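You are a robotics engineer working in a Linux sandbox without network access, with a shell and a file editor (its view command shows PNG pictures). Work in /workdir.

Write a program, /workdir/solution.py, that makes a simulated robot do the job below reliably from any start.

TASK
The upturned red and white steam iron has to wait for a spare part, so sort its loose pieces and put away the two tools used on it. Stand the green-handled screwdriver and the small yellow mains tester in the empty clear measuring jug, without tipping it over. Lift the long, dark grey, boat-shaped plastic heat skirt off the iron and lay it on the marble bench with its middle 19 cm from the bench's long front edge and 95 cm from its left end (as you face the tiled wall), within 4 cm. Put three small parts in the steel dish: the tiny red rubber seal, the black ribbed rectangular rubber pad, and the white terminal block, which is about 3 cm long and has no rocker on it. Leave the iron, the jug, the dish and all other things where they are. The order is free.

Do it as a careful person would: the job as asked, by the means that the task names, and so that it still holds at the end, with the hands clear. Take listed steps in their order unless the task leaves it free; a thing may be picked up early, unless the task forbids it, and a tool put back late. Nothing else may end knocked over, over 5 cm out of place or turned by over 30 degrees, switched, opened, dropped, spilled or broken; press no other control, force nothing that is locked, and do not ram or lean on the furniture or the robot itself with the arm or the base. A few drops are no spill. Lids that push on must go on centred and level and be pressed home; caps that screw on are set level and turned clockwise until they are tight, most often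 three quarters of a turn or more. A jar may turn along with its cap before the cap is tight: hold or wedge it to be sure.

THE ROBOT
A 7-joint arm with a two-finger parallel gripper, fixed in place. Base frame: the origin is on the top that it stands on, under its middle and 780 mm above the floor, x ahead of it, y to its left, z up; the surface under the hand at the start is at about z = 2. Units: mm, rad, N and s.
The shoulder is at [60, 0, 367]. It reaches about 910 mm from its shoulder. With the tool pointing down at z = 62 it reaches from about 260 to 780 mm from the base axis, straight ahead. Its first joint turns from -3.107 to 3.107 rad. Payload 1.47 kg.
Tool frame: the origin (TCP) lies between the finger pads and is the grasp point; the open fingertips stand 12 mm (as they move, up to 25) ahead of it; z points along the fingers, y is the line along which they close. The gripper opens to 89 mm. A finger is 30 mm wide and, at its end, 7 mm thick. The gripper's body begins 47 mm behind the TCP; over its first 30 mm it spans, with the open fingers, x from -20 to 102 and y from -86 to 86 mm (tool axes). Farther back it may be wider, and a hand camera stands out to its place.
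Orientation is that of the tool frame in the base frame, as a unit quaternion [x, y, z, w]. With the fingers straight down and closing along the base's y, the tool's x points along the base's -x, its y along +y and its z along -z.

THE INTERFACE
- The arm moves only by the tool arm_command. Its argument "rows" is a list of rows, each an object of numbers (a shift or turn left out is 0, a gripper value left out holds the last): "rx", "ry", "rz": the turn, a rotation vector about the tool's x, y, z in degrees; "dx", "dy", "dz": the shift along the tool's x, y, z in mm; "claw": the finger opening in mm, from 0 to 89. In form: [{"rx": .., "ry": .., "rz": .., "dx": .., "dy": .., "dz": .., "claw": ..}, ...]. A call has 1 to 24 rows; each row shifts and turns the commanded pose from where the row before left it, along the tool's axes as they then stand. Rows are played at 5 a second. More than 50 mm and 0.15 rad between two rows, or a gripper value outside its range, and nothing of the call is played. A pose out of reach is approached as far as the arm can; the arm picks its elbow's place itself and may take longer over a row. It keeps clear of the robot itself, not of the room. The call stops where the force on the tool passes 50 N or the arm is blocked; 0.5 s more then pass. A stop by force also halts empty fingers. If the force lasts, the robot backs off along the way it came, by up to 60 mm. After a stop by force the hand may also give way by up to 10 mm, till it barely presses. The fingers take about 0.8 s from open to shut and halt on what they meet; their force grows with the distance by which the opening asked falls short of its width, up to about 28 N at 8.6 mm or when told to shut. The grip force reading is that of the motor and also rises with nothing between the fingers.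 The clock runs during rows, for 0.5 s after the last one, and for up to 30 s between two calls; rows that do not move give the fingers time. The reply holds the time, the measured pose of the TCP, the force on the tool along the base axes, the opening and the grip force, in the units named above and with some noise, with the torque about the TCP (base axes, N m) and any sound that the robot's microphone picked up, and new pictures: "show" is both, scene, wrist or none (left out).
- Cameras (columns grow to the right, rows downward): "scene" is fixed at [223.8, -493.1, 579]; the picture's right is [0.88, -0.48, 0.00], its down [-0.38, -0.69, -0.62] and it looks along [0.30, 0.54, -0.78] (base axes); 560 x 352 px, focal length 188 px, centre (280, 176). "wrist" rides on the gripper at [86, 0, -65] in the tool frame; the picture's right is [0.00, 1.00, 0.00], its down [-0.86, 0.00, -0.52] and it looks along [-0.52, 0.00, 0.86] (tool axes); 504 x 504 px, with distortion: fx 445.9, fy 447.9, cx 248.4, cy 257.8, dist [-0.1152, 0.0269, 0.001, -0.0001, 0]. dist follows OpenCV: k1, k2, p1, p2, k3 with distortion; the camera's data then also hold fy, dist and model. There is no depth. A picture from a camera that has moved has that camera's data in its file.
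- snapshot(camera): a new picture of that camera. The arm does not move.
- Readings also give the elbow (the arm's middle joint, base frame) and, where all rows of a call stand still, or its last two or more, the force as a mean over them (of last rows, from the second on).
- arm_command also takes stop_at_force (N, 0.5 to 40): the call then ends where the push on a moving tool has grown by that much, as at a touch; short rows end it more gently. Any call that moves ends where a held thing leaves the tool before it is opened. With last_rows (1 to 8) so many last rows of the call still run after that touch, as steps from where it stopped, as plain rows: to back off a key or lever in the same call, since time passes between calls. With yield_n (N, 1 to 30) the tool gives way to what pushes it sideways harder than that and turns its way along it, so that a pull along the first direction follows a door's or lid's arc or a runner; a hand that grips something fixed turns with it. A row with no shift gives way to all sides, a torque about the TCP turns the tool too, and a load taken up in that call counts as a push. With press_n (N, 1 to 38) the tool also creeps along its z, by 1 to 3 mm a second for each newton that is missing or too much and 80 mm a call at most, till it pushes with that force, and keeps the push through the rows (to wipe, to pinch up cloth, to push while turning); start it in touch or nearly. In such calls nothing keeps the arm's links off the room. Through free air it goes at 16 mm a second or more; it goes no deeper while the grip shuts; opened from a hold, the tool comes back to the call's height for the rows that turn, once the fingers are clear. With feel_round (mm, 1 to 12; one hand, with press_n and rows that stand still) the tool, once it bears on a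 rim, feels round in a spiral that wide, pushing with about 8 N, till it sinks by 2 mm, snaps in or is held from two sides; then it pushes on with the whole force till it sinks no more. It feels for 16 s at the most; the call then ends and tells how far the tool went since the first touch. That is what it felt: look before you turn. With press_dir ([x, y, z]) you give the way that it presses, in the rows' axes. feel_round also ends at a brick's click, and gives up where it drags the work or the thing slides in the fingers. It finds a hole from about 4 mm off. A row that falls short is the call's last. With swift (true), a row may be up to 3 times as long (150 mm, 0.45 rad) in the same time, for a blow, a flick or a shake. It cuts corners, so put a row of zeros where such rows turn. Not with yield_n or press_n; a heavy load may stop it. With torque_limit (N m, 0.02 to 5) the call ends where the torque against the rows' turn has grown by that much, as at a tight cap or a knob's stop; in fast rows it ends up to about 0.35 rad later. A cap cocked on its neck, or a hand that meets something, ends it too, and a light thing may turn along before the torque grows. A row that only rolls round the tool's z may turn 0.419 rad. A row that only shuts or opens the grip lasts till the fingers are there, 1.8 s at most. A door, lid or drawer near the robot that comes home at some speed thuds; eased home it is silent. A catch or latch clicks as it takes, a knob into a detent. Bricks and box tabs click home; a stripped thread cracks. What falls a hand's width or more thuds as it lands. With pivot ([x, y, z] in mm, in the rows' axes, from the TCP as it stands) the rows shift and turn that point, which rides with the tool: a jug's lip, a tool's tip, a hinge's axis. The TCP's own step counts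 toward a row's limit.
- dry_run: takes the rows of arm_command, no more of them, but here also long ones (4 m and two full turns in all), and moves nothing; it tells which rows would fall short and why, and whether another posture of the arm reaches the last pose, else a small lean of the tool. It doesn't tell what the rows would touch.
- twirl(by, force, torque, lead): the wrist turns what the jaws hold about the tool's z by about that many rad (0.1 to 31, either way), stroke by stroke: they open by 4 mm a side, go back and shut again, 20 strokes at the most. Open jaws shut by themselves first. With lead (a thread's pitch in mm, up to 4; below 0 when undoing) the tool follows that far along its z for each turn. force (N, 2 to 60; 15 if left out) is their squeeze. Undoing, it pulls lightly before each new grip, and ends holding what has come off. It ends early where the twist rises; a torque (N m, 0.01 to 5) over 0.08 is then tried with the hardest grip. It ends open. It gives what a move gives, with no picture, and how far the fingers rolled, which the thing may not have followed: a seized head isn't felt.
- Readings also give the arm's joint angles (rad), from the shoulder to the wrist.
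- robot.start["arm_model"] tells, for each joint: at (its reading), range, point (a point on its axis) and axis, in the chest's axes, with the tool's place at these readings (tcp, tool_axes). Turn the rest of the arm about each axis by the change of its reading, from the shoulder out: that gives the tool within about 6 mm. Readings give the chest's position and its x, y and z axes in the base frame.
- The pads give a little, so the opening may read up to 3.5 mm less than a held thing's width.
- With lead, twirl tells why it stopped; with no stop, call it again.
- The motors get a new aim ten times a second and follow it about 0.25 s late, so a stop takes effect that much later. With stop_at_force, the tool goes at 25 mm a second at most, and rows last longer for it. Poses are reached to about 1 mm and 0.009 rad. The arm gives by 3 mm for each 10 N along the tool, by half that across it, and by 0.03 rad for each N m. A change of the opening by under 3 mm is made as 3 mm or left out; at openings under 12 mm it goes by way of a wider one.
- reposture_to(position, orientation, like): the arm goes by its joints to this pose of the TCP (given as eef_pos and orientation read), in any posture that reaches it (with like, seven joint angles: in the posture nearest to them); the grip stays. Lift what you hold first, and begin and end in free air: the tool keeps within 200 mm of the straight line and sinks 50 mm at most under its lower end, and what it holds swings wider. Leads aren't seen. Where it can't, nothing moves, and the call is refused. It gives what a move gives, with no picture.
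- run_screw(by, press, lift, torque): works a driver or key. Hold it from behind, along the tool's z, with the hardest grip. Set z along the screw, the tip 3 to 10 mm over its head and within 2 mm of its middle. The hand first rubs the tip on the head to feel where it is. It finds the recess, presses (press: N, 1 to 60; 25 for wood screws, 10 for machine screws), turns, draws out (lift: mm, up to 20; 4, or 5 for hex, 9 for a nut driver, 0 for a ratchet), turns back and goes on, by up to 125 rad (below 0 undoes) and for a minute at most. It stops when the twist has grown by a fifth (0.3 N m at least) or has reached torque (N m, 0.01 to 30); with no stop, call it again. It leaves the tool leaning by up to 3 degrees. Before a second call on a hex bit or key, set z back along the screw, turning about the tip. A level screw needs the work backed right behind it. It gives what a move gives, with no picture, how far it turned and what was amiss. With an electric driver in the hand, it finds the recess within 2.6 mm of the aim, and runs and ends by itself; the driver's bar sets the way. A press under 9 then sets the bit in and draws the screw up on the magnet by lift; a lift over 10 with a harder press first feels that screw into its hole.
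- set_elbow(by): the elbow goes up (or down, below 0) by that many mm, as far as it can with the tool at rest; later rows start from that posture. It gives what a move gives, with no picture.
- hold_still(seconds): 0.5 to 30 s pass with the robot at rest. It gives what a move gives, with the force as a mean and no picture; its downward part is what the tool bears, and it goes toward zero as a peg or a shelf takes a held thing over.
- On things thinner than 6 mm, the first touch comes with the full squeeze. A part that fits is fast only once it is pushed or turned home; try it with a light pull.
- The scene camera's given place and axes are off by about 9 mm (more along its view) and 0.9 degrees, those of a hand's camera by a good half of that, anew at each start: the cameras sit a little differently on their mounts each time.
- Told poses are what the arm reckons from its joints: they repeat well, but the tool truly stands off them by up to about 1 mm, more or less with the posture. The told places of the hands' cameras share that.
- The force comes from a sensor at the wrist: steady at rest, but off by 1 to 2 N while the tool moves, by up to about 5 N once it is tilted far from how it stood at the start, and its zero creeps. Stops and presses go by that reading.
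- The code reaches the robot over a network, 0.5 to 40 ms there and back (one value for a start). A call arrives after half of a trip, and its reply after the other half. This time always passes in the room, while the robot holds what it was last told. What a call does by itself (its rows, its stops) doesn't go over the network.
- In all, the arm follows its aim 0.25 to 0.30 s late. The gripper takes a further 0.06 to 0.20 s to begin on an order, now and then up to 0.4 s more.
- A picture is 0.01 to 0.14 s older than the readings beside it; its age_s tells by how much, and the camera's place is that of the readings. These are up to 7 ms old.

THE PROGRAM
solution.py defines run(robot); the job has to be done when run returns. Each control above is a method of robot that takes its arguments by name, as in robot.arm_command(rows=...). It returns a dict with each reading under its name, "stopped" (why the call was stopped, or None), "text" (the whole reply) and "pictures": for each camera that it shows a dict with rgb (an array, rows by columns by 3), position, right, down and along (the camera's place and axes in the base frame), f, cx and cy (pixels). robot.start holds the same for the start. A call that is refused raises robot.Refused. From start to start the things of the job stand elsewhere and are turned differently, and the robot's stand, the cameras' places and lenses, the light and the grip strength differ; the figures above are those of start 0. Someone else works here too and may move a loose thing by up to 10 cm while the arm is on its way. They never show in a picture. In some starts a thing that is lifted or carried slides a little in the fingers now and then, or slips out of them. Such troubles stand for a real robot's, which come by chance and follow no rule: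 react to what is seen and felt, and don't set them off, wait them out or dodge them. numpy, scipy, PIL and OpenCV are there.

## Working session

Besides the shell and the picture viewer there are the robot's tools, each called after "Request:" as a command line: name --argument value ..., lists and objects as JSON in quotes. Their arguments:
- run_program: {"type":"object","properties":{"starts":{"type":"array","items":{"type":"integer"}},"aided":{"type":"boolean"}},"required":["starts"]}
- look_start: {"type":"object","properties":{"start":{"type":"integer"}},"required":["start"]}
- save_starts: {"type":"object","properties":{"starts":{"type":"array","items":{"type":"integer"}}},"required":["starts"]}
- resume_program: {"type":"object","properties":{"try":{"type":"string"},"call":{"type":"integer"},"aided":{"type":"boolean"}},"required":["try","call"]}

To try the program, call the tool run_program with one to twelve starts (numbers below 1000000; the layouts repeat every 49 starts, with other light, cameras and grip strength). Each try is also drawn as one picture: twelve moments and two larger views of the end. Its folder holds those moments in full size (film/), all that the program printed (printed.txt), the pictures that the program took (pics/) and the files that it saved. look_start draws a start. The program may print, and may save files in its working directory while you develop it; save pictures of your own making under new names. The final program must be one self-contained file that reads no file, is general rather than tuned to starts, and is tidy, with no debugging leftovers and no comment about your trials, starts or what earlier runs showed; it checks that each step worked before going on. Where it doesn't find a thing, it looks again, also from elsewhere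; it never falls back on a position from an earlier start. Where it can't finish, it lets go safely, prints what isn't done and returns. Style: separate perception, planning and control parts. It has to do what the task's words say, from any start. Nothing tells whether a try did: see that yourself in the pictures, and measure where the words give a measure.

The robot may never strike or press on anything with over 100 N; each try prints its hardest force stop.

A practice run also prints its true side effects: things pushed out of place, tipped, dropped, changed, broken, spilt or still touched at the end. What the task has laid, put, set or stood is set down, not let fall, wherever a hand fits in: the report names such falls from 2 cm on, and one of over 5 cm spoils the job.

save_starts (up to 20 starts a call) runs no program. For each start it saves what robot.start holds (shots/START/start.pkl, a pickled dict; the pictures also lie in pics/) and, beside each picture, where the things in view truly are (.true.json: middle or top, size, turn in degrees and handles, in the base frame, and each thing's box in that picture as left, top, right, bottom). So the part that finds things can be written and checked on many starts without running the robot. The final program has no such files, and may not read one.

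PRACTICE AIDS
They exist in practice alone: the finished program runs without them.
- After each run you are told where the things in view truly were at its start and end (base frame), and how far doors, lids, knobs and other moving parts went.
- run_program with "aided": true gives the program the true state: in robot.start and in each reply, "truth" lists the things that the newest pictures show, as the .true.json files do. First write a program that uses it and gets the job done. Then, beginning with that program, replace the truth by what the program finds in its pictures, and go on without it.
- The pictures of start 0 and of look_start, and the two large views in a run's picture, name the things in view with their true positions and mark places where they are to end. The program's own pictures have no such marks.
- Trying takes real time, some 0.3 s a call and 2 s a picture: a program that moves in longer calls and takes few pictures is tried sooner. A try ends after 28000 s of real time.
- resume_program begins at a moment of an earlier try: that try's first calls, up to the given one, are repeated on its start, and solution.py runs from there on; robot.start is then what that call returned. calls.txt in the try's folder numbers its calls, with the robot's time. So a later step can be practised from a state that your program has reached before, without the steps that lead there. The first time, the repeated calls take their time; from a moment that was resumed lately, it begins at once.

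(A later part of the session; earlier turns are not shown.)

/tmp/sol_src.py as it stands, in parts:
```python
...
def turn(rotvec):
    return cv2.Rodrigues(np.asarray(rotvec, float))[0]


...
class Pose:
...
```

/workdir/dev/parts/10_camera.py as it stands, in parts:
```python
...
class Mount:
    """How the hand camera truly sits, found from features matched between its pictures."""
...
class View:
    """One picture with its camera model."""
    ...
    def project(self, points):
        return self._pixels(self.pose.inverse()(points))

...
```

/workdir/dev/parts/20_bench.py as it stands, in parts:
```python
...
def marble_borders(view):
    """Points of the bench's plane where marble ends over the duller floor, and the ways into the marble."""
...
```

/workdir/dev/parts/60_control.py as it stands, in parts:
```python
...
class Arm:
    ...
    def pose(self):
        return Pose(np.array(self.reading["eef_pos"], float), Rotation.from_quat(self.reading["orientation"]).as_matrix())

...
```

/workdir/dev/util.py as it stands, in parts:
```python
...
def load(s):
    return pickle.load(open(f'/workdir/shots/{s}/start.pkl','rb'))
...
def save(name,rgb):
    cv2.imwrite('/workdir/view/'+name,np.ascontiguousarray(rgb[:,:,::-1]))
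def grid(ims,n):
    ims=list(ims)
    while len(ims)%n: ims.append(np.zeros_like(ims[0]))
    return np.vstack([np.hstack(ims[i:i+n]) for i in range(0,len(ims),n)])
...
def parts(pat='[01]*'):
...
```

Request:
run_program --starts '[1,2,16,5]' --aided true

```text
start 1: the program ran to its end; ended at 4394 s after 3028 calls; force stops 0; side effects: none; picture: runs/013_start1/film.png
truly, at the start (base frame, mm): green screwdriver middle [363.0, 90.0, 17.0], turned 45.0 degrees; measuring jug middle [579.0, -331.0, 75.0], turned -45.0 degrees; yellow mains tester middle [463.0, -209.0, 9.0], turned -45.0 degrees; iron heat skirt middle [648.0, 175.0, 161.0], turned 102.0 degrees; bench front strip top [323.0, -313.0, 0.0], turned -45.0 degrees; red steam seal middle [542.0, -73.0, 6.0], turned -99.0 degrees; steel parts dish middle [375.0, -80.0, 23.0], turned 136.0 degrees; black ribbed rubber pad middle [358.0, -336.0, 6.0], turned 137.0 degrees; terminal block middle [604.0, -123.0, 8.0], turned 133.0 degrees; bit case lid middle [480.0, 197.0, 39.0], turned to -0.0 degrees (shut 0.0, open 165.0); skirt's neutral contact middle [647.0, 83.0, 153.0], slid to -0.0 (shut 0.0, open 2.0); screwdriver bit case middle [472.0, 201.0, 30.0], turned -18.0 degrees; small screw middle [494.0, 135.0, 29.0], turned 165.0 degrees; skirt's live contact middle [686.0, 92.0, 153.0], slid to -0.0 (shut 0.0, open 2.0); large fibre router back antenna middle [596.0, 356.0, 90.0], turned to 17.7 degrees (shut 18.0, open 95.0); black cord clamp middle [542.0, 165.0, 29.0], turned -4.0 degrees
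truly, at the end (base frame, mm): green screwdriver middle [363.0, 90.0, 17.0], turned 45.0 degrees; measuring jug middle [579.0, -331.0, 75.0], turned -45.0 degrees; yellow mains tester middle [463.0, -209.0, 9.0], turned -45.0 degrees; iron heat skirt middle [648.0, 175.0, 161.0], turned 102.0 degrees; bench front strip top [323.0, -313.0, 0.0], turned -45.0 degrees; steel parts dish middle [375.0, -80.0, 23.0], turned 136.0 degrees; black ribbed rubber pad middle [358.0, -336.0, 6.0], turned 137.0 degrees; terminal block middle [604.0, -123.0, 8.0], turned 133.0 degrees; large fibre router front antenna middle [313.0, 414.0, 58.0], turned to 4.4 degrees (shut 4.0, open 95.0)
truly, parts that move: bit case lid turns from 0 (shut) to 165 (open) degrees: -0 at the start, -0 to -0 on the way, -0 at the end; skirt's neutral contact slides from 0 (shut) to 2 (open) mm: -0 at the start, -0 to -0 on the way, -0 at the end; skirt's live contact slides from 0 (shut) to 2 (open) mm: -0 at the start, -0 to -0 on the way, -0 at the end; large fibre router back antenna turns from 18 (shut) to 95 (open) degrees: 17.7 at the start, 17.7 to 17.7 on the way, 17.7 at the end; top right small parts cabinet drawer slides from 0 (shut) to 125 (open) mm: 0 at the start, 0 to 0 on the way, 0 at the end; large fibre router front antenna turns from 4 (shut) to 95 (open) degrees: 4.4 at the start, 4.4 to 4.4 on the way, 4.4 at the end; bottom right small parts cabinet drawer slides from 0 (shut) to 125 (open) mm: 0 at the start, 0 to 0 on the way, 0 at the end; bottom middle small parts cabinet drawer slides from 0 (shut) to 125 (open) mm: 0 at the start, 0 to 0 on the way, 0 at the end
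71 0) -11° m0.34 ERR (3 2) 
 4245 leads yellow mains tester: (465 -208 7) -135° m0.43 ERR (2 1) 
 4245 leads green screwdriver: (364 92 16) -45° m0.24 ERR (1 2) 
 4245 survey done, edge (288 349 -0) 140.5 mount [-0.1 -0.2 -2.9 -1.3 -1.6  0.8] [8s]
 4260 sight heat skirt #757 x2: None [4s]
 4270 sight heat skirt #759 x2: (24 153 94) -180° m0.51 ERR (-624 -22) 
 4270   skirt error 461 
there is no clear way to take the heat skirt
 4276   !! refused it found no way there; nothing moved (47 -35 -0 153 22 87 -132) (87 -56 -0 154 16 92 -105)
 4278   !! refused it found no way there; nothing moved (77 -47 -7 153 14 88 -112) (107 -58 -14 154 6 89 -91)
 4282 sight heat skirt #761 x2: None [4s]
 4293 sight heat skirt #763 x2: None [5s]
 4304 leads heat skirt: (293 181 1) 56° m0.65 ERR (-355 6) | (-66 19 150) 92° m0.66 ERR (-714 -156) | (21 157 80) 180° m0.67 ERR (-627 -18) [6s]
 4315 sight heat skirt #767 x2: None [4s]
 4343 sight heat skirt #769 x2: None [5s]
 4343   !! no view 
 4343   !! no view 
 4343   !! no view 
 4364   !! no view 
 4364   !! no view 
 4364   !! no view 
 4364   !! no view 
 4379 leads steel dish: (7 -10 2) 0° m0.65 ERR (-368 70) | (56 144 2) 0° m0.71 ERR (-319 224) | (27 -43 2) 0° m0.72 ERR (-348 37) 
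 4379 leads measuring jug: (244 113 2) 0° m0.77 ERR (-335 444) 
 4379 leads heat skirt: (29 162 80) 176° m0.64 ERR (-619 -13) | (90 100 80) -88° m0.65 ERR (-558 -75) | (10 154 40) 176° m0.66 ERR (-638 -21) [6s]
 4379 leads black rubber pad:  
 4379 leads white terminal block: (606 -122 0) 134° m0.26 ERR (2 1) | (908 -273 0) 46° m0.95 ERR (304 -150) 
 4379 leads red rubber seal: (580 -40 0) 122° m0.60 ERR (38 33) | (557 -22 0) -120° m0.40 ERR (15 51) | (544 -71 0) 81° m0.26 ERR (2 2) 
 4379 leads yellow mains tester: (466 -207 7) -136° m0.42 ERR (3 2) 
 4379 leads green screwdriver: (364 93 16) -45° m0.25 ERR (1 3) 
 4379 survey done, edge (288 349 -0) 140.5 mount [-0.1 -0.2 -2.9 -1.3 -1.6  0.8] [9s]
 4394 sight heat skirt #777 x2: (294 183 6) 58° m0.56 ERR (-354 8) 
 4394   skirt error 625 
there is no clear way to take the heat skirt
Not done: the black rubber pad is not seen in its place.
Not done: the white terminal block is not seen in its place.
Not done: the red rubber seal is not seen in its place.
Not done: the yellow mains tester is not seen in its place.
Not done: the green screwdriver is not seen in its place.
Not done: the heat skirt is not seen in its place.
 4394 cpu 798 mount [-0.1 -0.2 -2.9 -1.3 -1.6  0.8]

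start 2: the program ran to its end; ended at 1251 s after 772 calls; force stops 4, the hardest at 64 N; side effects: none; picture: runs/013_start2/film.png
truly, at the start (base frame, mm): green screwdriver middle [393.0, 70.0, 17.0], turned 90.0 degrees; measuring jug middle [843.0, -75.0, 75.0], turned 0.0 degrees; yellow mains tester middle [675.0, -71.0, 9.0], turned 0.0 degrees; iron heat skirt middle [534.0, 332.0, 161.0], turned 147.0 degrees; bench front strip top [650.0, -243.0, 0.0], turned 0.0 degrees; red steam seal middle [705.0, 84.0, 6.0], turned -26.0 degrees; steel parts dish middle [469.0, -52.0, 23.0], turned 81.0 degrees; black ribbed rubber pad middle [569.0, -302.0, 6.0], turned -120.0 degrees; terminal block middle [613.0, 11.0, 8.0], turned 59.0 degrees; skirt's neutral contact middle [599.0, 266.0, 153.0], slid to -0.0 (shut 0.0, open 2.0); skirt's live contact middle [620.0, 300.0, 153.0], slid to -0.0 (shut 0.0, open 2.0); small screw middle [454.0, 194.0, 29.0], turned -150.0 degrees; iron heel cover middle [543.0, 192.0, 34.0], turned -22.0 degrees
truly, at the end (base frame, mm): green screwdriver middle [393.0, 70.0, 17.0], turned 90.0 degrees; measuring jug middle [843.0, -75.0, 75.0], turned 0.0 degrees; yellow mains tester middle [675.0, -71.0, 9.0], turned 0.0 degrees; iron heat skirt middle [534.0, 332.0, 161.0], turned 147.0 degrees; bench front strip top [650.0, -243.0, 0.0], turned 0.0 degrees; red steam seal middle [452.0, -39.0, 20.0], turned 38.0 degrees; steel parts dish middle [469.0, -52.0, 23.0], turned 81.0 degrees; black ribbed rubber pad middle [569.0, -302.0, 6.0], turned -120.0 degrees; terminal block middle [488.0, -53.0, 22.0], turned 60.0 degrees; iron heel cover middle [543.0, 192.0, 34.0], turned -22.0 degrees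; bit case lid middle [400.0, 229.0, 39.0], turned to -0.0 degrees (shut 0.0, open 165.0); screwdriver bit case middle [392.0, 226.0, 30.0], turned 27.0 degrees; iron soleplate middle [635.0, 163.0, 35.0], turned -123.0 degrees; steam iron housing middle [566.0, 351.0, 87.0], turned 156.0 degrees; braided iron cord middle [544.0, 347.0, 45.0]
truly, parts that move: skirt's neutral contact slides from 0 (shut) to 2 (open) mm: -0 at the start, -0 to -0 on the way, -0 at the end; skirt's live contact slides from 0 (shut) to 2 (open) mm: -0 at the start, -0 to -0 on the way, -0 at the end; bit case lid turns from 0 (shut) to 165 (open) degrees: -0 at the start, -0 to -0 on the way, -0 at the end; large fibre router back antenna turns from 18 (shut) to 95 (open) degrees: 17.7 at the start, 17.7 to 17.7 on the way, 17.7 at the end; top right small parts cabinet drawer slides from 0 (shut) to 125 (open) mm: 0 at the start, 0 to 0 on the way, 0 at the end; bottom right small parts cabinet drawer slides from 0 (shut) to 125 (open) mm: 0 at the start, 0 to 0 on the way, 0 at the end; large fibre router power button slides from 0 (shut) to 2 (open) mm: -0 at the start, -0 to -0 on the way, -0 at the end; round modem antenna turns from 85 (shut) to 95 (open) degrees: 85.1 at the start, 85.1 to 85.1 on the way, 85.1 at the end
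2° m0.23 ERR (-1 -1) 
  926   grasps 3 
  934   follow #181: (611 11 2) -122° m0.22 ERR (-2 -0) 
  938   down p(611 11 27) z(0 0 -100) x(-52 -85 0) c0.6 q(0 34 1 109 -1 37 123) short 0.1 
  941   holds w 17.1 
  943   follow #182: (467 -53 2) 0° m0.05 ERR (-2 -1) 
  948   down p(486 -53 42) z(0 0 -100) x(-49 -87 0) c0.2 q(-7 21 -0 137 -0 22 112) short -1.1 
  955 sight steel dish #183 x1: (467 -53 2) 0° m-0.28 ERR (-2 -1) 
  955   in dish #183 white: (19 -1 14) m0.26 
  957 sight red #184 x1: (703 83 0) 120° m0.50 ERR (-2 -1) 
  957   grasps 3 
  963   follow #185: (703 83 0) -78° m0.65 ERR (-2 -1) 
  967   down p(703 83 25) z(0 0 -100) x(-0 -100 0) c0.9 q(7 51 0 79 -0 50 97) short 1.4 
  970   holds w 12.8 
  973   follow #186: (469 -55 2) 0° m-0.28 ERR (-0 -3) 
  978   down p(454 -38 44) z(-0 0 -100) x(86 -50 -0) c0.6 q(-6 16 -0 144 0 20 24) short -2.6 
  988 sight steel dish #187 x1: (467 -53 2) 0° m-0.28 ERR (-2 -1) 
  988   in dish #187 red: (-17 12 14) m0.50 
  990 sight yellow #188 x1: (673 -72 9) -91° m0.42 ERR (-2 -1) 
there is no clear way to take the yellow mains tester
 1020 sight yellow #189 x1: (673 -72 9) -91° m0.41 ERR (-2 -1) 
there is no clear way to take the yellow mains tester
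 1051 sight yellow #190 x1: (673 -72 9) -91° m0.41 ERR (-2 -1) 
there is no clear way to take the yellow mains tester
 1082 sight yellow #191 x1: (673 -72 9) -91° m0.40 ERR (-2 -1) 
there is no clear way to take the yellow mains tester
 1114 sight green #192 x1: (391 68 16) -0° m0.36 ERR (-2 -2) 
there is no clear way to take the green screwdriver
 1134 sight green #193 x1: (391 68 16) -0° m0.35 ERR (-2 -2) 
there is no clear way to take the green screwdriver
 1157 sight green #194 x1: (391 69 16) 0° m0.37 ERR (-2 -1) 
there is no clear way to take the green screwdriver
 1177 sight green #195 x1: (391 68 16) -0° m0.36 ERR (-2 -2) 
there is no clear way to take the green screwdriver
the bench's left end was not found
the bench's left end was not found
the bench's left end was not found
the bench's left end was not found
 1250 sight steel dish #220 x1: (467 -53 2) 0° m-0.27 ERR (-2 -1) 
 1250   in dish #220 white: (19 -1 14) m0.21 
 1250   in dish #220 red: (-17 12 14) m0.52 
Not done: the black rubber pad is not seen in its place.
Not done: the yellow mains tester is not seen in its place.
Not done: the green screwdriver is not seen in its place.
Not done: the heat skirt is not seen in its place.
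 1250 cpu 361 mount [-0.4 -1.4  1.7 -1.7 -0.2  0.2]

start 16: the program ran to its end; ended at 781 s after 408 calls; force stops 0; side effects: none; picture: runs/013_start16/film.png
truly, at the start (base frame, mm): green screwdriver middle [193.0, 320.0, 17.0], turned 90.0 degrees; measuring jug middle [643.0, 175.0, 75.0], turned 0.0 degrees; yellow mains tester middle [475.0, 179.0, 9.0], turned 0.0 degrees; iron heat skirt middle [334.0, 582.0, 161.0], turned 147.0 degrees; bench front strip top [450.0, 7.0, 0.0], turned 0.0 degrees; red steam seal middle [479.0, 291.0, 6.0], turned -52.0 degrees; steel parts dish middle [298.0, 199.0, 23.0], turned -83.0 degrees; black ribbed rubber pad middle [454.0, 49.0, 6.0], turned -113.0 degrees; terminal block middle [439.0, 293.0, 8.0], turned 67.0 degrees
truly, at the end (base frame, mm): green screwdriver middle [193.0, 320.0, 17.0], turned 90.0 degrees; measuring jug middle [643.0, 175.0, 75.0], turned 0.0 degrees; yellow mains tester middle [630.0, 177.0, 51.0], turned 18.0 degrees; iron heat skirt middle [334.0, 582.0, 161.0], turned 147.0 degrees; bench front strip top [450.0, 7.0, 0.0], turned 0.0 degrees; steel parts dish middle [298.0, 199.0, 23.0], turned -83.0 degrees; black ribbed rubber pad middle [454.0, 49.0, 6.0], turned -113.0 degrees; terminal block middle [312.0, 213.0, 22.0], turned 0.0 degrees; black rag middle [725.0, 376.0, 19.0], its own corners [[560.0, 362.0, 5.0], [875.0, 286.0, 5.0], [874.0, 406.0, 5.0], [582.0, 479.0, 29.0]], 56% lying open; iron soleplate middle [435.0, 413.0, 35.0], turned -123.0 degrees; small screw middle [627.0, 476.0, 29.0], turned -50.0 degrees
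truly, parts that move: skirt's neutral contact slides from 0 (shut) to 2 (open) mm: -0 at the start, -0 to -0 on the way, -0 at the end; bit case lid turns from 0 (shut) to 165 (open) degrees: -0 at the start, -0 to -0 on the way, -0 at the end; skirt's live contact slides from 0 (shut) to 2 (open) mm: -0 at the start, -0 to -0 on the way, -0 at the end; steel terminal screw turns from 0 (shut) to 1080 (open) degrees: 0 at the start, 0 to 0 on the way, -0 at the end; brass terminal screw turns from 0 (shut) to 1080 (open) degrees: 360 at the start, 360 to 360 on the way, 360 at the end; pliers handle turns from 0 (shut) to 32 (open) degrees: 0 at the start, 0 to 0 on the way, 0 at the end; large fibre router back antenna turns from 18 (shut) to 95 (open) degrees: 17.7 at the start, 17.7 to 17.7 on the way, 17.7 at the end; round modem antenna turns from 85 (shut) to 95 (open) degrees: 85.1 at the start, 85.1 to 85.1 on the way, 85.1 at the end
99 9 14) c8.2 q(34 17 16 140 -32 20 74) short 35.7 
the fingers met something over the black rubber pad
  627 sight black #86 x1: (337 341 2) 5° m0.55 ERR (-117 292) 
  627   grasps 3 [8s]
  639   follow #87: (333 341 2) 5° m0.55 ERR (-121 292) 
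  643   down p(330 341 27) z(14 1 -99) x(99 9 14) c8.3 q(50 16 2 141 -21 18 66) short 35.9 
the fingers met something over the black rubber pad
  648 sight black #88 x1: (337 341 2) 6° m0.55 ERR (-117 292) 
  648   grasps 3 [8s]
  661   follow #89: (332 341 2) 5° m0.55 ERR (-122 292) 
  664   down p(330 341 27) z(14 1 -99) x(99 9 14) c8.3 q(50 16 2 141 -21 18 66) short 36.0 
the fingers met something over the black rubber pad
  669 sight black #90 x1: (337 341 2) 5° m0.55 ERR (-117 292) 
  669   grasps 3 [7s]
  681   follow #91: (332 341 2) 5° m0.55 ERR (-122 292) 
  685   down p(330 341 27) z(14 1 -99) x(99 9 14) c8.3 q(50 16 2 141 -21 18 66) short 35.9 
the fingers met something over the black rubber pad
  691 sight green #92 x1: (192 323 16) 0° m0.34 ERR (-1 3) 
there is no clear way to take the green screwdriver
  704 sight green #93 x1: (192 322 16) 0° m0.33 ERR (-1 2) 
there is no clear way to take the green screwdriver
  717 sight green #94 x1: (192 322 16) 0° m0.35 ERR (-1 2) 
there is no clear way to take the green screwdriver
  728 sight green #95 x1: (192 322 16) 0° m0.35 ERR (-1 2) 
there is no clear way to take the green screwdriver
  748 sight heat skirt #97 x2: (335 582 147) 147° m0.14 ERR (1 0) 
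  748   skirt error 531 
there is no clear way to take the heat skirt
  754 sight heat skirt #99 x2: (335 582 147) 147° m0.14 ERR (1 0) 
  754   skirt error 530 
there is no clear way to take the heat skirt
  762 sight heat skirt #101 x2: (334 582 147) 147° m0.14 ERR (0 0) 
  762   skirt error 531 
there is no clear way to take the heat skirt
  767 sight heat skirt #103 x2: (335 582 147) 147° m0.14 ERR (1 0) 
  767   skirt error 531 
there is no clear way to take the heat skirt
  775 sight steel dish #104 x1: (298 201 2) 0° m-0.11 ERR (0 2) 
  775   in dish #104 red: (0 -20 14) m0.44 
  775   in dish #104 white: (14 15 14) m0.72 
  781 sight measuring jug #106 x2: (643 177 2) 0° m0.40 ERR (-0 2) 
  781   in jug #106 yellow: tilt 44 {'centre': [630.0, 177.0, 51.0], 'tilt': 132} 
Not done: the black rubber pad is not seen in its place.
Not done: the green screwdriver is not seen in its place.
Not done: the heat skirt is not seen in its place.
  781 cpu 354 mount [ 0.  -0.  -1.1 -0.9  1.1  0.2]

start 5: the program ran to its end; ended at 522 s after 328 calls; force stops 0; side effects: none; picture: runs/013_start5/film.png
truly, at the start (base frame, mm): green screwdriver middle [443.0, 70.0, 17.0], turned 90.0 degrees; measuring jug middle [893.0, -75.0, 75.0], turned 0.0 degrees; yellow mains tester middle [725.0, -71.0, 9.0], turned 0.0 degrees; iron heat skirt middle [584.0, 332.0, 161.0], turned 147.0 degrees; bench front strip top [700.0, -243.0, 0.0], turned 0.0 degrees; red steam seal middle [685.0, -33.0, 6.0], turned -118.0 degrees; steel parts dish middle [560.0, -20.0, 23.0], turned 0.0 degrees; black ribbed rubber pad middle [821.0, -298.0, 6.0], turned 143.0 degrees; terminal block middle [790.0, 71.0, 8.0], turned -26.0 degrees; skirt's neutral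 contact middle [649.0, 266.0, 153.0], slid to -0.0 (shut 0.0, open 2.0); skirt's live contact middle [670.0, 300.0, 153.0], slid to -0.0 (shut 0.0, open 2.0); bit case lid middle [450.0, 229.0, 39.0], turned to -0.0 degrees (shut 0.0, open 165.0); small screw middle [504.0, 194.0, 29.0], turned -150.0 degrees; screwdriver bit case middle [442.0, 226.0, 30.0], turned 27.0 degrees; iron heel cover middle [593.0, 192.0, 34.0], turned -22.0 degrees; black cord clamp middle [517.0, 250.0, 29.0], turned 41.0 degrees
truly, at the end (base frame, mm): green screwdriver middle [442.0, 69.0, 17.0], turned 89.0 degrees; measuring jug middle [893.0, -75.0, 75.0], turned 0.0 degrees; yellow mains tester middle [882.0, -73.0, 51.0], turned -124.0 degrees; iron heat skirt middle [600.0, -186.0, 13.0], turned 173.0 degrees; bench front strip top [700.0, -243.0, 0.0], turned 0.0 degrees; steel parts dish middle [560.0, -20.0, 23.0], turned 0.0 degrees; black ribbed rubber pad middle [564.0, -23.0, 22.0], turned 59.0 degrees; skirt's live contact middle [691.0, -177.0, 5.0], slid to -0.0 (shut 0.0, open 2.0); black rag middle [975.0, 126.0, 19.0], its own corners [[810.0, 112.0, 5.0], [1125.0, 36.0, 5.0], [1124.0, 156.0, 5.0], [832.0, 229.0, 29.0]], 56% lying open; iron soleplate middle [685.0, 163.0, 35.0], turned -123.0 degrees
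truly, parts that move: skirt's neutral contact slides from 0 (shut) to 2 (open) mm: -0 at the start, -0 to -0 on the way, -0 at the end; skirt's live contact slides from 0 (shut) to 2 (open) mm: -0 at the start, -0 to -0 on the way, -0 at the end; bit case lid turns from 0 (shut) to 165 (open) degrees: -0 at the start, -0 to -0 on the way, -0 at the end; large fibre router power button slides from 0 (shut) to 2 (open) mm: -0 at the start, -0 to -0 on the way, -0 at the end; large fibre router front antenna turns from 4 (shut) to 95 (open) degrees: 4.4 at the start, 4.4 to 4.4 on the way, 4.4 at the end; large fibre router back antenna turns from 18 (shut) to 95 (open) degrees: 17.7 at the start, 17.7 to 17.7 on the way, 17.7 at the end; round modem antenna turns from 85 (shut) to 95 (open) degrees: 85.1 at the start, 85.1 to 85.1 on the way, 85.1 at the end; steel terminal screw turns from 0 (shut) to 1080 (open) degrees: 0 at the start, 0 to 0 on the way, 0 at the end
 x2: (585 332 147) 147° m0.19 ERR (1 0) 
  390   skirt error 532 
  390   grasps 3 
  396   follow #49: (583 332 147) 148° m0.19 ERR (-1 0) 
  400   down p(623 374 176) z(1 3 -100) x(90 -44 -1) c1.4 q(33 46 -0 62 1 71 60) short 0.5 
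  402   holds w 4.4 
  412   down p(618 -127 30) z(0 -1 -100) x(100 -0 0) c0.9 q(-13 39 0 103 -1 37 -12) short -0.6 
  423 sight heat skirt #51 x2: (601 -185 -1) 173° m0.12 ERR (1 1) 
  423   skirt error 7 
  426 sight steel dish #52 x1: (559 -20 2) 0° m0.09 ERR (-1 0) 
  426   in dish #52 black: (4 -3 14) m0.35 
  426   in dish #52 white: (-23 25 14) m0.24 
  426   in dish #52 red: (4 -21 26) m0.49 
  432 sight measuring jug #54 x2: (893 -73 2) 0° m0.37 ERR (-0 2) 
  432   in jug #54 yellow: tilt 44 {'centre': [882.0, -73.0, 51.0], 'tilt': 132} 
  437 sight green #55 x1: (440 71 14) -1° m0.34 ERR (-2 2) 
there is no clear way to take the green screwdriver
  446 sight green #56 x1: (440 71 14) -1° m0.36 ERR (-2 2) 
there is no clear way to take the green screwdriver
  454 sight green #57 x1: (440 71 14) -1° m0.36 ERR (-2 2) 
there is no clear way to take the green screwdriver
  461 sight green #58 x1: (439 71 14) -1° m0.35 ERR (-3 2) 
there is no clear way to take the green screwdriver
  469 sight steel dish #59 x1: (559 -20 2) 0° m0.10 ERR (-1 0) 
  469   in dish #59 black: (4 -3 14) m0.29 
  469   in dish #59 white: (-23 25 14) m0.26 
  469   in dish #59 red: (4 -21 26) m0.42 
  474 sight measuring jug #61 x2: (893 -73 2) 0° m0.38 ERR (-0 2) 
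  474   in jug #61 yellow: tilt 45 {'centre': [882.0, -73.0, 51.0], 'tilt': 132} 
  479 sight green #62 x1: (439 71 14) -1° m0.33 ERR (-3 2) 
there is no clear way to take the green screwdriver
  488 sight green #63 x1: (440 71 14) -1° m0.36 ERR (-2 2) 
there is no clear way to take the green screwdriver
  497 sight green #64 x1: (439 71 14) -1° m0.33 ERR (-3 2) 
there is no clear way to take the green screwdriver
  506 sight green #65 x1: (439 71 14) -1° m0.35 ERR (-3 2) 
there is no clear way to take the green screwdriver
  516 sight steel dish #66 x1: (560 -19 2) 0° m0.06 ERR (-0 1) 
  516   in dish #66 black: (4 -3 14) m0.35 
  516   in dish #66 white: (-23 25 14) m0.26 
  516   in dish #66 red: (4 -21 26) m0.44 
  522 sight measuring jug #68 x2: (893 -73 2) 0° m0.39 ERR (0 2) 
  522   in jug #68 yellow: tilt 46 {'centre': [882.0, -73.0, 51.0], 'tilt': 132} 
Not done: the green screwdriver is not seen in its place.
  522 cpu 150 mount [ 1.4 -0.8 -0.4  1.6  0.1  1.3]
```

```bash
cd /workdir/runs; echo ---1; head -24 013_start1/printed.txt | cut -c1-170; echo ---2; head -48 013_start2/printed.txt | cut -c1-170; grep -n "stop" 013_start2/printed.txt | cut -c1-200
```

```text
---1
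    8   !! no view 
    8   !! no view 
    8   !! no view 
    8   !! no view 
   25 leads steel dish: (9 -12 2) 0° m0.66 ERR (-366 68) | (56 144 2) 0° m0.70 ERR (-319 224) | (27 -43 2) 0° m0.70 ERR (-348 37) 
   25 leads measuring jug: (242 111 2) 0° m0.77 ERR (-337 442) 
   25 leads heat skirt: (10 154 40) 176° m0.65 ERR (-638 -21) | (29 162 80) 176° m0.65 ERR (-619 -13) | (90 100 80) -88° m0.65 ERR (-558 -75) [7s]
   25 leads black rubber pad: (361 -333 0) -43° m0.51 ERR (3 3) 
   25 leads white terminal block: (607 -121 0) 133° m0.25 ERR (3 2) | (909 -273 0) 46° m0.84 ERR (305 -150) | (516 10 0) 146° m0.87 (26.0, 11.0, 17.0) ERR (-88 133) 
   25 leads red rubber seal: (597 -34 0) -70° m0.54 ERR (55 39) | (544 -72 0) 8° m0.31 ERR (2 1) | (557 -22 0) 82° m0.46 ERR (15 51) 
   25 leads yellow mains tester: (466 -207 7) -136° m0.45 ERR (3 2) 
   25 leads green screwdriver: (364 93 16) -44° m0.24 ERR (1 3) 
   25 survey done, edge (288 349 -0) 140.5 mount [-0.4 -0.  -2.8 -1.1 -1.3  0.8] [11s]
   48 sight steel dish #7 x1: None 
   60 sight steel dish #8 x1: None 
   68 sight steel dish #9 x1: None 
   83   !! no view 
   83   !! no view 
   83   !! no view 
   83   !! no view 
  101 leads steel dish: (11 -25 2) 0° m0.66 ERR (-364 55) | (52 143 2) 0° m0.72 ERR (-323 223) | (34 -48 2) 0° m0.75 ERR (-341 32) 
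  101 leads measuring jug: (69 180 2) 0° m0.76 ERR (-510 511) 
  101 leads heat skirt: (169 210 1) -112° m0.67 ERR (-479 35) | (286 172 1) 60° m0.69 ERR (-362 -3) | (69 94 40) -88° m0.70 ERR (-579 -81) [6s]
  101 leads black rubber pad: (361 -334 0) 138° m0.47 ERR (3 2) 
---2
    9   !! no view 
    9   !! no view 
    9   !! no view 
    9   !! no view 
   25 leads steel dish: (626 574 2) 0° m0.67 ERR (157 626) | (58 161 2) 0° m0.67 ERR (-411 213) | (311 110 2) 0° m0.70 ERR (-158 162) 
   25 leads measuring jug: (539 188 2) 0° m0.72 ERR (-304 263) | (18 -39 2) 0° m0.72 ERR (-825 36) | (282 460 2) 0° m0.72 ERR (-561 535) 
   25 leads heat skirt: (534 328 150) 148° m0.46 ERR (-0 -4) | (135 -24 150) -76° m0.69 ERR (-399 -356) 
   25 leads black rubber pad:  
   25 leads white terminal block: (612 9 2) 58° m0.24 ERR (-1 -2) 
   25 leads red rubber seal: (703 81 0) 32° m0.37 ERR (-2 -3) | (694 347 0) 9° m0.74 ERR (-11 263) | (697 402 0) 10° m0.98 ERR (-8 318) 
   25 leads yellow mains tester: (673 -73 9) -91° m0.49 ERR (-2 -2) 
   25 leads green screwdriver: (390 67 16) 0° m0.29 ERR (-3 -3) 
   25 survey done, edge (308 -212 -0) 55.4 mount [-0.4 -1.1  1.9 -1.3 -0.2  0.2] [6s]
   32 sight steel dish #6 x1: None 
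   38 sight steel dish #7 x1: None 
   42 sight steel dish #8 x1: None 
   51   !! no view 
   51   !! no view 
   67 leads steel dish: (4 -39 2) 0° m0.69 ERR (-465 13) | (295 452 2) 0° m0.69 ERR (-174 504) | (4 405 2) 0° m0.71 ERR (-465 457) 
   67 leads measuring jug: (38 424 2) 0° m0.64 ERR (-805 499) | (282 460 2) 0° m0.70 ERR (-561 535) | (597 527 2) 0° m0.74 ERR (-246 602) 
   67 leads heat skirt: (534 328 150) 148° m0.52 ERR (-0 -4) | (586 525 150) 180° m0.70 ERR (52 193) 
   67 leads black rubber pad:  
   67 leads white terminal block: (613 8 2) 61° m0.25 ERR (-0 -3) | (646 459 0) 158° m0.94 ERR (33 448) 
   67 leads red rubber seal: (704 81 0) 38° m0.35 ERR (-1 -3) | (683 335 0) 20° m0.84 ERR (-22 251) 
   67 leads yellow mains tester: (674 -74 9) -91° m0.41 ERR (-1 -3) | (536 111 7) 3° m0.67 ERR (-139 182) 
   67 leads green screwdriver: (390 67 16) -0° m0.34 ERR (-3 -3) 
   67 survey done, edge (308 -212 -0) 55.4 mount [-0.5 -1.1  1.7 -1.2 -0.1  0.3] [6s]
   82 sight steel dish #16 x1: None 
   94 sight steel dish #17 x1: None 
   96   !! stop the arm was blocked; the commanded pose is now the measured one (169 438 222) f [-0.1, -0.4, 0.2]
the arm was stopped on its way (the arm was blocked; the commanded pose is now the measured one)
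   97   !! stop the arm was blocked (hand on something outside); the commanded pose is now the measured on (171 433 222) f [-0.7, -0.3, 0.0]
the arm was stopped on its way (the arm was blocked (hand on something outside); the commanded pose is now the measured one)
   98   !! stop the arm was blocked (hand on something outside); the commanded pose is now the measured on (169 428 221) f [-0.1, -0.2, 0.1]
the arm was stopped on its way (the arm was blocked (hand on something outside); the commanded pose is now the measured one)
  100   !! stop the arm was blocked (hand on something outside); the commanded pose is now the measured on (169 423 220) f [0.0, -0.1, 0.2]
the arm was stopped on its way (the arm was blocked (hand on something outside); the commanded pose is now the measured one)
  101   !! stop the arm was blocked (hand on something outside); the commanded pose is now the measured on (168 421 219) f [0.1, -0.2, 0.4]
the arm was stopped on its way (the arm was blocked (hand on something outside); the commanded pose is now the measured one)
  102   !! stop the arm was blocked; the commanded pose is now the measured one (167 416 219) f [0.2, -0.7, 0.4]
the arm was stopped on its way (the arm was blocked; the commanded pose is now the measured one)
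  103   !! stop the arm was blocked (hand on something outside); the commanded pose is now the measured on (166 412 218) f [-0.2, -0.4, 0.1]
the arm was stopped on its way (the arm was blocked (hand on something outside); the commanded pose is now the measured one)
  104   !! stop the arm was blocked (hand on something outside); the commanded pose is now the measured on (165 409 218) f [0.0, -0.2, -0.1]
the arm was stopped on its way (the arm was blocked (hand on something outside); the commanded pose is now the measured one)
  106   !! stop the arm was blocked (hand on something outside); the commanded pose is now the measured on (164 405 218) f [-0.2, 0.0, 0.0]
the arm was stopped on its way (the arm was blocked (hand on something outside); the commanded pose is now the measured one)
  107   !! stop the arm was blocked (hand on something outside); the commanded pose is now the measured on (164 402 218) f [-0.2, -0.2, 0.1]
30:   96   !! stop the arm was blocked; the commanded pose is now the measured one (169 438 222) f [-0.1, -0.4, 0.2]
31:the arm was stopped on its way (the arm was blocked; the commanded pose is now the measured one)
32:   97   !! stop the arm was blocked (hand on something outside); the commanded pose is now the measured on (171 433 222) f [-0.7, -0.3, 0.0]
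33:the arm was stopped on its way (the arm was blocked (hand on something outside); the commanded pose is now the measured one)
34:   98   !! stop the arm was blocked (hand on something outside); the commanded pose is now the measured on (169 428 221) f [-0.1, -0.2, 0.1]
35:the arm was stopped on its way (the arm was blocked (hand on something outside); the commanded pose is now the measured one)
36:  100   !! stop the arm was blocked (hand on something outside); the commanded pose is now the measured on (169 423 220) f [0.0, -0.1, 0.2]
37:the arm was stopped on its way (the arm was blocked (hand on something outside); the commanded pose is now the measured one)
38:  101   !! stop the arm was blocked (hand on something outside); the commanded pose is now the measured on (168 421 219) f [0.1, -0.2, 0.4]
39:the arm was stopped on its way (the arm was blocked (hand on something outside); the commanded pose is now the measured one)
40:  102   !! stop the arm was blocked; the commanded pose is now the measured one (167 416 219) f [0.2, -0.7, 0.4]
41:the arm was stopped on its way (the arm was blocked; the commanded pose is now the measured one)
42:  103   !! stop the arm was blocked (hand on something outside); the commanded pose is now the measured on (166 412 218) f [-0.2, -0.4, 0.1]
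43:the arm was stopped on its way (the arm was blocked (hand on something outside); the commanded pose is now the measured one)
44:  104   !! stop the arm was blocked (hand on something outside); the commanded pose is now the measured on (165 409 218) f [0.0, -0.2, -0.1]
45:the arm was stopped on its way (the arm was blocked (hand on something outside); the commanded pose is now the measured one)
46:  106   !! stop the arm was blocked (hand on something outside); the commanded pose is now the measured on (164 405 218) f [-0.2, 0.0, 0.0]
47:the arm was stopped on its way (the arm was blocked (hand on something outside); the commanded pose is now the measured one)
48:  107   !! stop the arm was blocked (hand on something outside); the commanded pose is now the measured on (164 402 218) f [-0.2, -0.2, 0.1]
49:the arm was stopped on its way (the arm was blocked (hand on something outside); the commanded pose is now the measured one)
50:  108   !! stop the arm was blocked (hand on something outside); the commanded pose is now the measured on (163 400 217) f [-0.1, -0.5, 0.2]
51:the arm was stopped on its way (the arm was blocked (hand on something outside); the commanded pose is now the measured one)
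52:  110   !! stop the arm was blocked (hand on something outside); the commanded pose is now the measured on (162 396 217) f [-0.1, -0.5, 0.4]
53:the arm was stopped on its way (the arm was blocked (hand on something outside); the commanded pose is now the measured one)
54:  111   !! stop the arm was blocked (hand on something outside); the commanded pose is now the measured on (160 393 216) f [0.1, -0.2, 0.5]
55:the arm was stopped on its way (the arm was blocked (hand on something outside); the commanded pose is now the measured one)
56:  112   !! stop the arm was blocked (hand on something outside); the commanded pose is now the measured on (159 390 216) f [0.1, -0.3, 0.3]
57:the arm was stopped on its way (the arm was blocked (hand on something outside); the commanded pose is now the measured one)
58:  113   !! stop the arm was blocked (hand on something outside); the commanded pose is now the measured on (162 388 218) f [-0.1, -0.4, 0.1]
59:the arm was stopped on its way (the arm was blocked (hand on something outside); the commanded pose is now the measured one)
60:  116   !! stop the arm was blocked (hand on something outside); the commanded pose is now the measured on (176 378 220) f [-0.2, -0.2, 0.2]
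61:the arm was stopped on its way (the arm was blocked (hand on something outside); the commanded pose is now the measured one)
62:  117   !! stop the arm was blocked (hand on something outside); the commanded pose is now the measured on (167 380 223) f [-0.5, 0.0, 0.1]
63:the arm was stopped on its way (the arm was blocked (hand on something outside); the commanded pose is now the measured one)
64:  118   !! stop the arm was blocked (hand on something outside); the commanded pose is now the measured on (170 378 225) f [-0.2, -0.3, 0.3]
65:the arm was stopped on its way (the arm was blocked (hand on something outside); the commanded pose is now the measured one)
66:  120   !! stop the arm was blocked (hand on something outside); the commanded pose is now the measured on (173 375 227) f [-0.3, -0.4, -0.1]
67:the arm was stopped on its way (the arm was blocked (hand on something outside); the commanded pose is now the measured one)
68:  121   !! stop the arm was blocked (hand on something outside); the commanded pose is now the measured on (174 373 228) f [0.1, -0.5, 0.1]
69:the arm was stopped on its way (the arm was blocked (hand on something outside); the commanded pose is now the measured one)
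70:  122   !! stop the arm was blocked (hand on something outside); the commanded pose is now the measured on (176 370 231) f [-0.1, 0.0, 0.2]
71:the arm was stopped on its way (the arm was blocked (hand on something outside); the commanded pose is now the measured one)
72:  124   !! stop the arm was blocked (hand on something outside); the commanded pose is now the measured on (178 368 233) f [0.0, -0.1, 0.1]
73:the arm was stopped on its way (the arm was blocked (hand on something outside); the commanded pose is now the measured one)
78:  185   !! stop the arm was blocked; the commanded pose is now the measured one (168 390 245) f [0.5, -0.2, 0.3]
79:the arm was stopped on its way (the arm was blocked; the commanded pose is now the measured one)
80:  186   !! stop the arm was blocked (hand on something outside); the commanded pose is now the measured on (165 392 242) f [-0.3, -0.1, 0.1]
81:the arm was stopped on its way (the arm was blocked (hand on something outside); the commanded pose is now the measured one)
82:  188   !! stop the arm was blocked (hand on something outside); the commanded pose is now the measured on (161 392 240) f [-0.4, 0.3, -0.6]
83:the arm was stopped on its way (the arm was blocked (hand on something outside); the commanded pose is now the measured one)
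84:  189   !! stop the arm was blocked (hand on something outside); the commanded pose is now the measured on (153 397 235) f [-3.7, 0.7, 0.4]
85:the arm was stopped on its way (the arm was blocked (hand on something outside); the commanded pose is now the measured one)
86:  190   !! stop the arm was blocked (hand on something outside); the commanded pose is now the measured on (152 397 234) f [-0.7, 0.2, -0.1]
87:the arm was stopped on its way (the arm was blocked (hand on something outside); the commanded pose is now the measured one)
88:  191   !! stop the arm was blocked (hand on something outside); the commanded pose is now the measured on (151 398 234) f [0.0, 0.0, 0.2]
89:the arm was stopped on its way (the arm was blocked (hand on something outside); the commanded pose is now the measured one)
90:  192   !! stop the arm was blocked (hand on something outside); the commanded pose is now the measured on (150 398 234) f [-0.1, 0.0, 0.1]
91:the arm was stopped on its way (the arm was blocked (hand on something outside); the commanded pose is now the measured one)
92:  194   !! stop the arm was blocked (hand on something outside); the commanded pose is now the measured on (148 398 233) f [-0.5, 0.1, 0.0]
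93:the arm was stopped on its way (the arm was blocked (hand on something outside); the commanded pose is now the measured one)
94:  195   !! stop the arm was blocked (hand on something outside); the commanded pose is now the measured on (148 398 232) f [-0.2, -0.3, 0.3]
95:the arm was stopped on its way (the arm was blocked (hand on something outside); the commanded pose is now the measured one)
96:  196   !! stop the arm was blocked (hand on something outside); the commanded pose is now the measured on (147 398 232) f [-0.2, -0.1, 0.3]
97:the arm was stopped on its way (the arm was blocked (hand on something outside); the commanded pose is now the measured one)
98:  198   !! stop the arm was blocked (hand on something outside); the commanded pose is now the measured on (147 398 232) f [-0.2, -0.3, 0.1]
99:the arm was stopped on its way (the arm was blocked (hand on something outside); the commanded pose is now the measured one)
100:  199   !! stop the arm was blocked (hand on something outside); the commanded pose is now the measured on (147 398 232) f [-0.1, 0.1, -0.1]
101:the arm was stopped on its way (the arm was blocked (hand on something outside); the commanded pose is now the measured one)
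103:  201   !! stop the arm was blocked (hand on something outside); the commanded pose is now the measured on (141 396 234) f [-0.7, 0.0, -0.1]
104:the arm was stopped on its way (the arm was blocked (hand on something outside); the commanded pose is now the measured one)
106:  206   !! stop the force on the tool passed its limit at 50 N (the readings are from after the stop); the (87 387 252) f [1.3, 1.3, -1.0]
107:the arm was stopped on its way (the force on the tool passed its limit at 50 N (the readings are from after the stop); the commanded pose is now the measured one)
108:  211   !! stop the force on the tool passed its limit at 63 N (the readings are from after the stop); the (52 388 286) f [0.9, 3.2, 0.3]
109:the arm was stopped on its way (the force on the tool passed its limit at 63 N (the readings are from after the stop); the commanded pose is now the measured one)
110:  212   !! stop the force on the tool passed its limit at 64 N (the readings are from after the stop); the (63 388 289) f [-1.2, 0.3, -0.5]
111:the arm was stopped on its way (the force on the tool passed its limit at 64 N (the readings are from after the stop); the commanded pose is now the measured one)
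112:  214   !! stop the force on the tool passed its limit at 55 N (the readings are from after the stop); the (69 390 292) f [-1.5, 0.3, 0.0]
113:the arm was stopped on its way (the force on the tool passed its limit at 55 N (the readings are from after the stop); the commanded pose is now the measured one)
```

```bash
cd /workdir/runs; echo ---16; head -34 013_start16/printed.txt | cut -c1-170; echo ---5; sed -n '12,200p' 013_start5/printed.txt | head -85 | cut -c1-150
```

```text
---16
    8   !! no view 
    8   !! no view 
    8   !! no view 
    8   !! no view 
   24 leads steel dish: (297 201 2) 0° m0.09 ERR (-1 2) | (939 497 2) 0° m0.62 ERR (641 298) | (76 729 2) 0° m0.67 ERR (-222 530) 
   24 leads measuring jug: (641 179 2) 0° m0.37 ERR (-2 4) | (347 444 2) 0° m0.68 ERR (-296 269) | (126 678 2) 0° m0.68 ERR (-517 503) 
   24 leads heat skirt: (334 585 150) 148° m0.48 ERR (-0 3) | (193 621 150) 164° m0.67 ERR (-141 39) | (154 726 150) 48° m0.69 ERR (-180 144) 
   24 leads black rubber pad:  
   24 leads white terminal block: (438 295 2) 66° m0.16 ERR (-1 2) | (836 450 2) 95° m0.93 ERR (397 157) | (476 232 2) 96° m0.95 (17.0, 11.0, 26.0) ERR (37 -61) 
   24 leads red rubber seal: (479 293 2) -30° m0.32 ERR (0 2) 
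   24 leads yellow mains tester: (475 182 9) -91° m0.48 ERR (-0 3) 
   24 leads green screwdriver: (191 323 16) 0° m0.31 ERR (-2 3) 
   24 survey done, edge (-0 -117 0) -0.1 mount [ 0.1  0.  -1.1 -0.9  1.   0.2] [5s]
   35 sight steel dish #7 x1: (296 202 2) 0° m-0.25 ERR (-2 3) 
   42 sight measuring jug #9 x2: (643 177 2) 0° m0.34 ERR (0 2) 
   47   !! no view 
   65 leads heat skirt: (334 585 150) 148° m0.48 ERR (-0 3) | (70 669 150) 16° m0.64 ERR (-264 87) | (117 408 150) 108° m0.66 ERR (-217 -174) 
   65 leads black rubber pad:  
   65 leads white terminal block: (439 296 2) 66° m0.19 ERR (-0 3) 
   65 leads red rubber seal: (479 293 2) 12° m0.27 ERR (-0 2) 
   65 leads yellow mains tester: (474 182 9) -91° m0.47 ERR (-1 3) 
   65 leads green screwdriver: (191 323 16) 0° m0.29 ERR (-2 3) 
   65 survey done, edge (-0 -117 0) -0.1 mount [-0.1 -0.2 -1.1 -1.1  1.2  0.1] [6s]
   75 sight black #17 x1: None 
   78 sight steel dish #18 x1: (298 201 2) 0° m-0.15 ERR (0 2) 
   78   in dish #18 black: False 
   81   in dish #19 black: False 
   85   in dish #20 black: False 
   88 sight black #21 x1: None 
   89 sight black #22 x1: (340 341 2) 6° m0.53 ERR (-114 292) 
   89   grasps 3 [7s]
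  101   follow #23: None 
the black rubber pad is no longer where it was
  106 sight black #24 x1: (337 341 2) 5° m0.55 ERR (-117 292) 
---5
   22 leads green screwdriver: (441 72 14) 0° m0.29 ERR (-2 2) 
   22 survey done, edge (-0 -368 0) -0.0 mount [ 1.6 -1.6 -0.2  0.7 -0.1  1.4] [5s]
   27 sight steel dish #6 x1: (560 -20 2) 0° m-0.02 ERR (0 -0) 
   34 sight measuring jug #8 x2: (893 -75 2) 0° m0.35 ERR (0 0) 
   36 sight black #9 x1: (821 -298 0) -36° m0.46 ERR (-0 -0) 
   36   grasps 3 
   41   follow #10: (820 -298 0) -36° m0.45 ERR (-1 0) 
   47   down p(801 -284 28) z(43 -31 -85) x(69 -49 53) c4.1 q(-17 59 -4 78 -25 13 41) short -0.7 
   50   holds w 33.7 
   55   follow #11: (557 -19 2) 0° m-0.02 ERR (-3 1) 
   60   down p(572 -1 46) z(-26 -46 -85) x(-42 -73 53) c1.1 q(9 43 1 96 -28 65 147) short -1.0 
   66 sight steel dish #12 x1: (559 -20 2) 0° m-0.02 ERR (-1 0) 
   66   in dish #12 black: (-0 -2 14) m0.47 
   70 sight white #13 x1: (790 72 2) 153° m0.22 ERR (0 1) 
   70   grasps 3 
   77   follow #14: (789 72 2) 153° m0.30 ERR (-1 1) 
   82   down p(787 68 30) z(18 36 -91) x(-41 -81 -41) c7.4 q(-2 59 -0 68 31 46 95) short -0.4 
   85   holds w 25.8 
   94   down p(540 2 46) z(-35 20 -91) x(79 -46 -41) c5.4 q(-4 38 -0 102 12 61 18) short -1.3 
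  102 sight steel dish #16 x1: (561 -19 2) 0° m-0.01 ERR (1 1) 
  102   in dish #16 white: (-24 25 14) m-0.06 
  104 sight red #17 x1: (685 -32 2) 50° m0.53 ERR (0 1) 
  104   grasps 3 
  108   follow #18: (685 -32 2) 50° m0.70 ERR (-0 1) 
  113   down p(685 -32 27) z(0 0 -100) x(100 9 0) c6.1 q(-3 46 0 87 0 47 -8) short 0.0 
the fingers did not close on the red rubber seal
  120 sight red #19 x1: (674 63 2) -80° m0.59 ERR (0 1) 
  120   grasps 3 
  127   follow #20: (674 64 2) 0° m0.65 ERR (0 2) 
  132   down p(674 64 27) z(0 0 -100) x(-43 90 0) c6.3 q(6 45 0 90 0 45 -110) short 0.2 
  134   holds w 12.2 
  136   follow #21: (561 -18 2) 0° m-0.01 ERR (1 2) 
  140   down p(560 -40 42) z(0 0 -100) x(26 97 0) c5.9 q(-5 30 -0 121 0 29 -80) short 10.9 
  145 sight steel dish #22 x1: (562 -19 2) 0° m-0.03 ERR (2 1) 
  145   in dish #22 black: (-3 -3 14) m0.25 
  145   in dish #22 white: (19 21 14) m0.36 
  149   follow #23: (560 -18 2) 0° m-0.03 ERR (-0 2) 
  153   down p(561 1 42) z(0 0 -100) x(-26 97 0) c6.8 q(0 30 -0 121 0 29 -105) short 10.8 
  158 sight steel dish #24 x1: (561 -18 2) 0° m-0.02 ERR (1 2) 
  158   in dish #24 black: (-3 -3 14) m0.25 
  158   in dish #24 white: (19 21 14) m0.36 
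  162   follow #25: (561 -18 2) 0° m-0.02 ERR (1 2) 
  166   down p(527 -18 42) z(0 -0 -100) x(71 71 0) c7.3 q(-2 25 0 129 -0 26 -47) short 10.8 
  169 sight steel dish #26 x1: (561 -19 2) 0° m-0.02 ERR (1 1) 
  169   in dish #26 black: (-0 -1 14) m0.21 
  169   in dish #26 white: (20 22 14) m0.42 
  172   follow #27: (561 -19 2) 0° m-0.02 ERR (1 1) 
  176   down p(595 -19 42) z(0 -0 -100) x(97 26 0) c7.4 q(-2 34 0 113 -0 33 -17) short 10.9 
the red rubber seal could not be set down
  186   down p(674 64 27) z(0 0 -100) x(-43 90 0) c6.3 q(6 45 0 90 0 45 -110) short 0.7 
  195 sight red #28 x1: (674 64 2) 61° m0.59 ERR (0 1) 
  195   grasps 3 
  201   follow #29: (674 64 2) -0° m0.66 ERR (-0 1) 
  206   down p(674 64 27) z(0 0 -100) x(-52 85 0) c6.2 q(7 45 -1 90 1 45 -116) short 0.0 
  209   holds w 13.3 
  212   follow #30: (561 -18 2) 0° m-0.02 ERR (1 2) 
the red rubber seal slipped from the fingers
  216   !! stop stopped in row 3: the held thing left the tool; the commanded pose is now the measured one (561 -39 80) f [-0.1, 0.2, -0.6]
  221 sight red #31 x1: None 
  222 sight steel dish #32 x1: (559 -18 2) 0° m0.10 ERR (-1 2) 
  222   in dish #32 red: (6 -21 14) m0.49 
  224 sight yellow #33 x1: (725 -69 9) -91° m0.45 ERR (0 2) 
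  224   grasps 2 
  237   follow #34: (724 -70 9) -91° m0.41 ERR (-1 1) 
  242   down p(725 -16 30) z(-1 -64 -77) x(-1 -77 64) c5.0 q(14 69 2 52 -41 76 123) short 0.4 
  244   holds w 12.9 
  248 sight measuring jug #35 x1: (892 -73 2) -1° m0.51 ERR (-1 2) 
  266   down p(880 -74 129) z(52 -30 -80) x(-69 40 -60) c2.3 q(-4 59 4 47 -29 44 -137) short 0.9 
  278 sight measuring jug #38 x2: (893 -73 2) 0° m0.37 ERR (0 2) 
  278   in jug #38 yellow: tilt 46 {'centre': [882.0, -73.0, 51.0], 'tilt': 132} 
  282 sight green #39 x1: (442 71 14) -0° m0.38 ERR (-1 1) 
  282   grasps 2 [4s]
  294   follow #40: (445 71 14) -0° m0.31 ERR (2 1) 
  299   down p(373 71 26) z(17 -0 -98) x(-98 1 -17) c8.3 q(-0 14 26 144 141 -17 62) short 0.9 
  302   holds w 29.2 [5s]
  304   !! refused it found no way there; nothing moved (3 25 12 123 93 -1 44) (-9 38 1 83 21 24 -18)
  304   !! refused it found no way there; nothing moved (3 25 12 123 93 -1 44) (-21 39 16 84 2 23 -6)
  309 sight measuring jug #41 x1: (893 -73 2) 1° m0.56 ERR (0 2) 
there is no clear way to go
  321   down p(373 71 26) z(17 -0 -98) x(-98 1 -17) c8.3 q(-0 14 26 144 141 -17 62) short 7.8 
  332 sight green #42 x1: (440 71 14) -1° m0.35 ERR (-2 2) 
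there is no clear way to take the green screwdriver
  346 sight green #43 x1: (440 71 14) -1° m0.36 ERR (-2 2) 
there is no clear way to take the green screwdriver
  358 sight green #44 x1: (440 71 14) -1° m0.33 ERR (-2 2) 
```

```bash
cd /workdir/dev; cat >> util.py <<'EOF'
def views_of(S,L,idx,mount=True):
    out=[]
    for i in idx:
        e=L['log'][i];p=dict(e['pic']);p['rgb']=cv2.imdecode(p['rgb'],1)
        m=S.Mount();m.error=e['mount'] if mount is True else np.array(mount)
        m.offset=S.Pose(m.error[:3]*m.SPREAD[:3],S.turn(m.error[3:]*m.SPREAD[3:]))
        out.append(S.View(p,m,e['opening']))
    return out
def survey_idx(L):
    out=[]
    for i,e in enumerate(L['log']):
        if ('survey',) not in e['ctx']: break
        out.append(i)
    return out
def survey_views(S,L):
    idx=survey_idx(L);return views_of(S,L,idx,L['log'][idx[-1]+1]['mount'])
EOF
cat > t10.py <<'EOF'
from util import *
S=parts('[0-6]*')
ims=[]
for run in ('013_start1/','013_start2/'):
    L=pickle.load(open('/workdir/runs/'+run+'log.pkl','rb'))
    V=survey_views(S,L)
    for v in V[:7]:
        im=v.rgb.copy();p,n=S.marble_borders(v)
        for q in v.project(p): cv2.circle(im,(int(q[0]),int(q[1])),1,(255,0,0),-1)
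        ims.append(cv2.resize(im,None,fx=.75,fy=.75,interpolation=cv2.INTER_AREA))
    print(len(V),[v.pose.p.round() for v in V])
    while len(ims)%4: ims.append(ims[0]*0)
save('a.png',grid(ims,4))
EOF
rm -f ../view/*; python3 t10.py
```

```text
7 [array([511., 165., 590.]), array([538., -38., 590.]), array([ 450., -141.,  590.]), array([459., 109., 591.]), array([326., 318., 589.]), array([240., 445., 589.]), array([403., 335., 590.])]
6 [array([516., 166., 573.]), array([544., -40., 573.]), array([ 448., -144.,  571.]), array([456., 109., 572.]), array([327., 315., 571.]), array([407., 338., 572.])]
```

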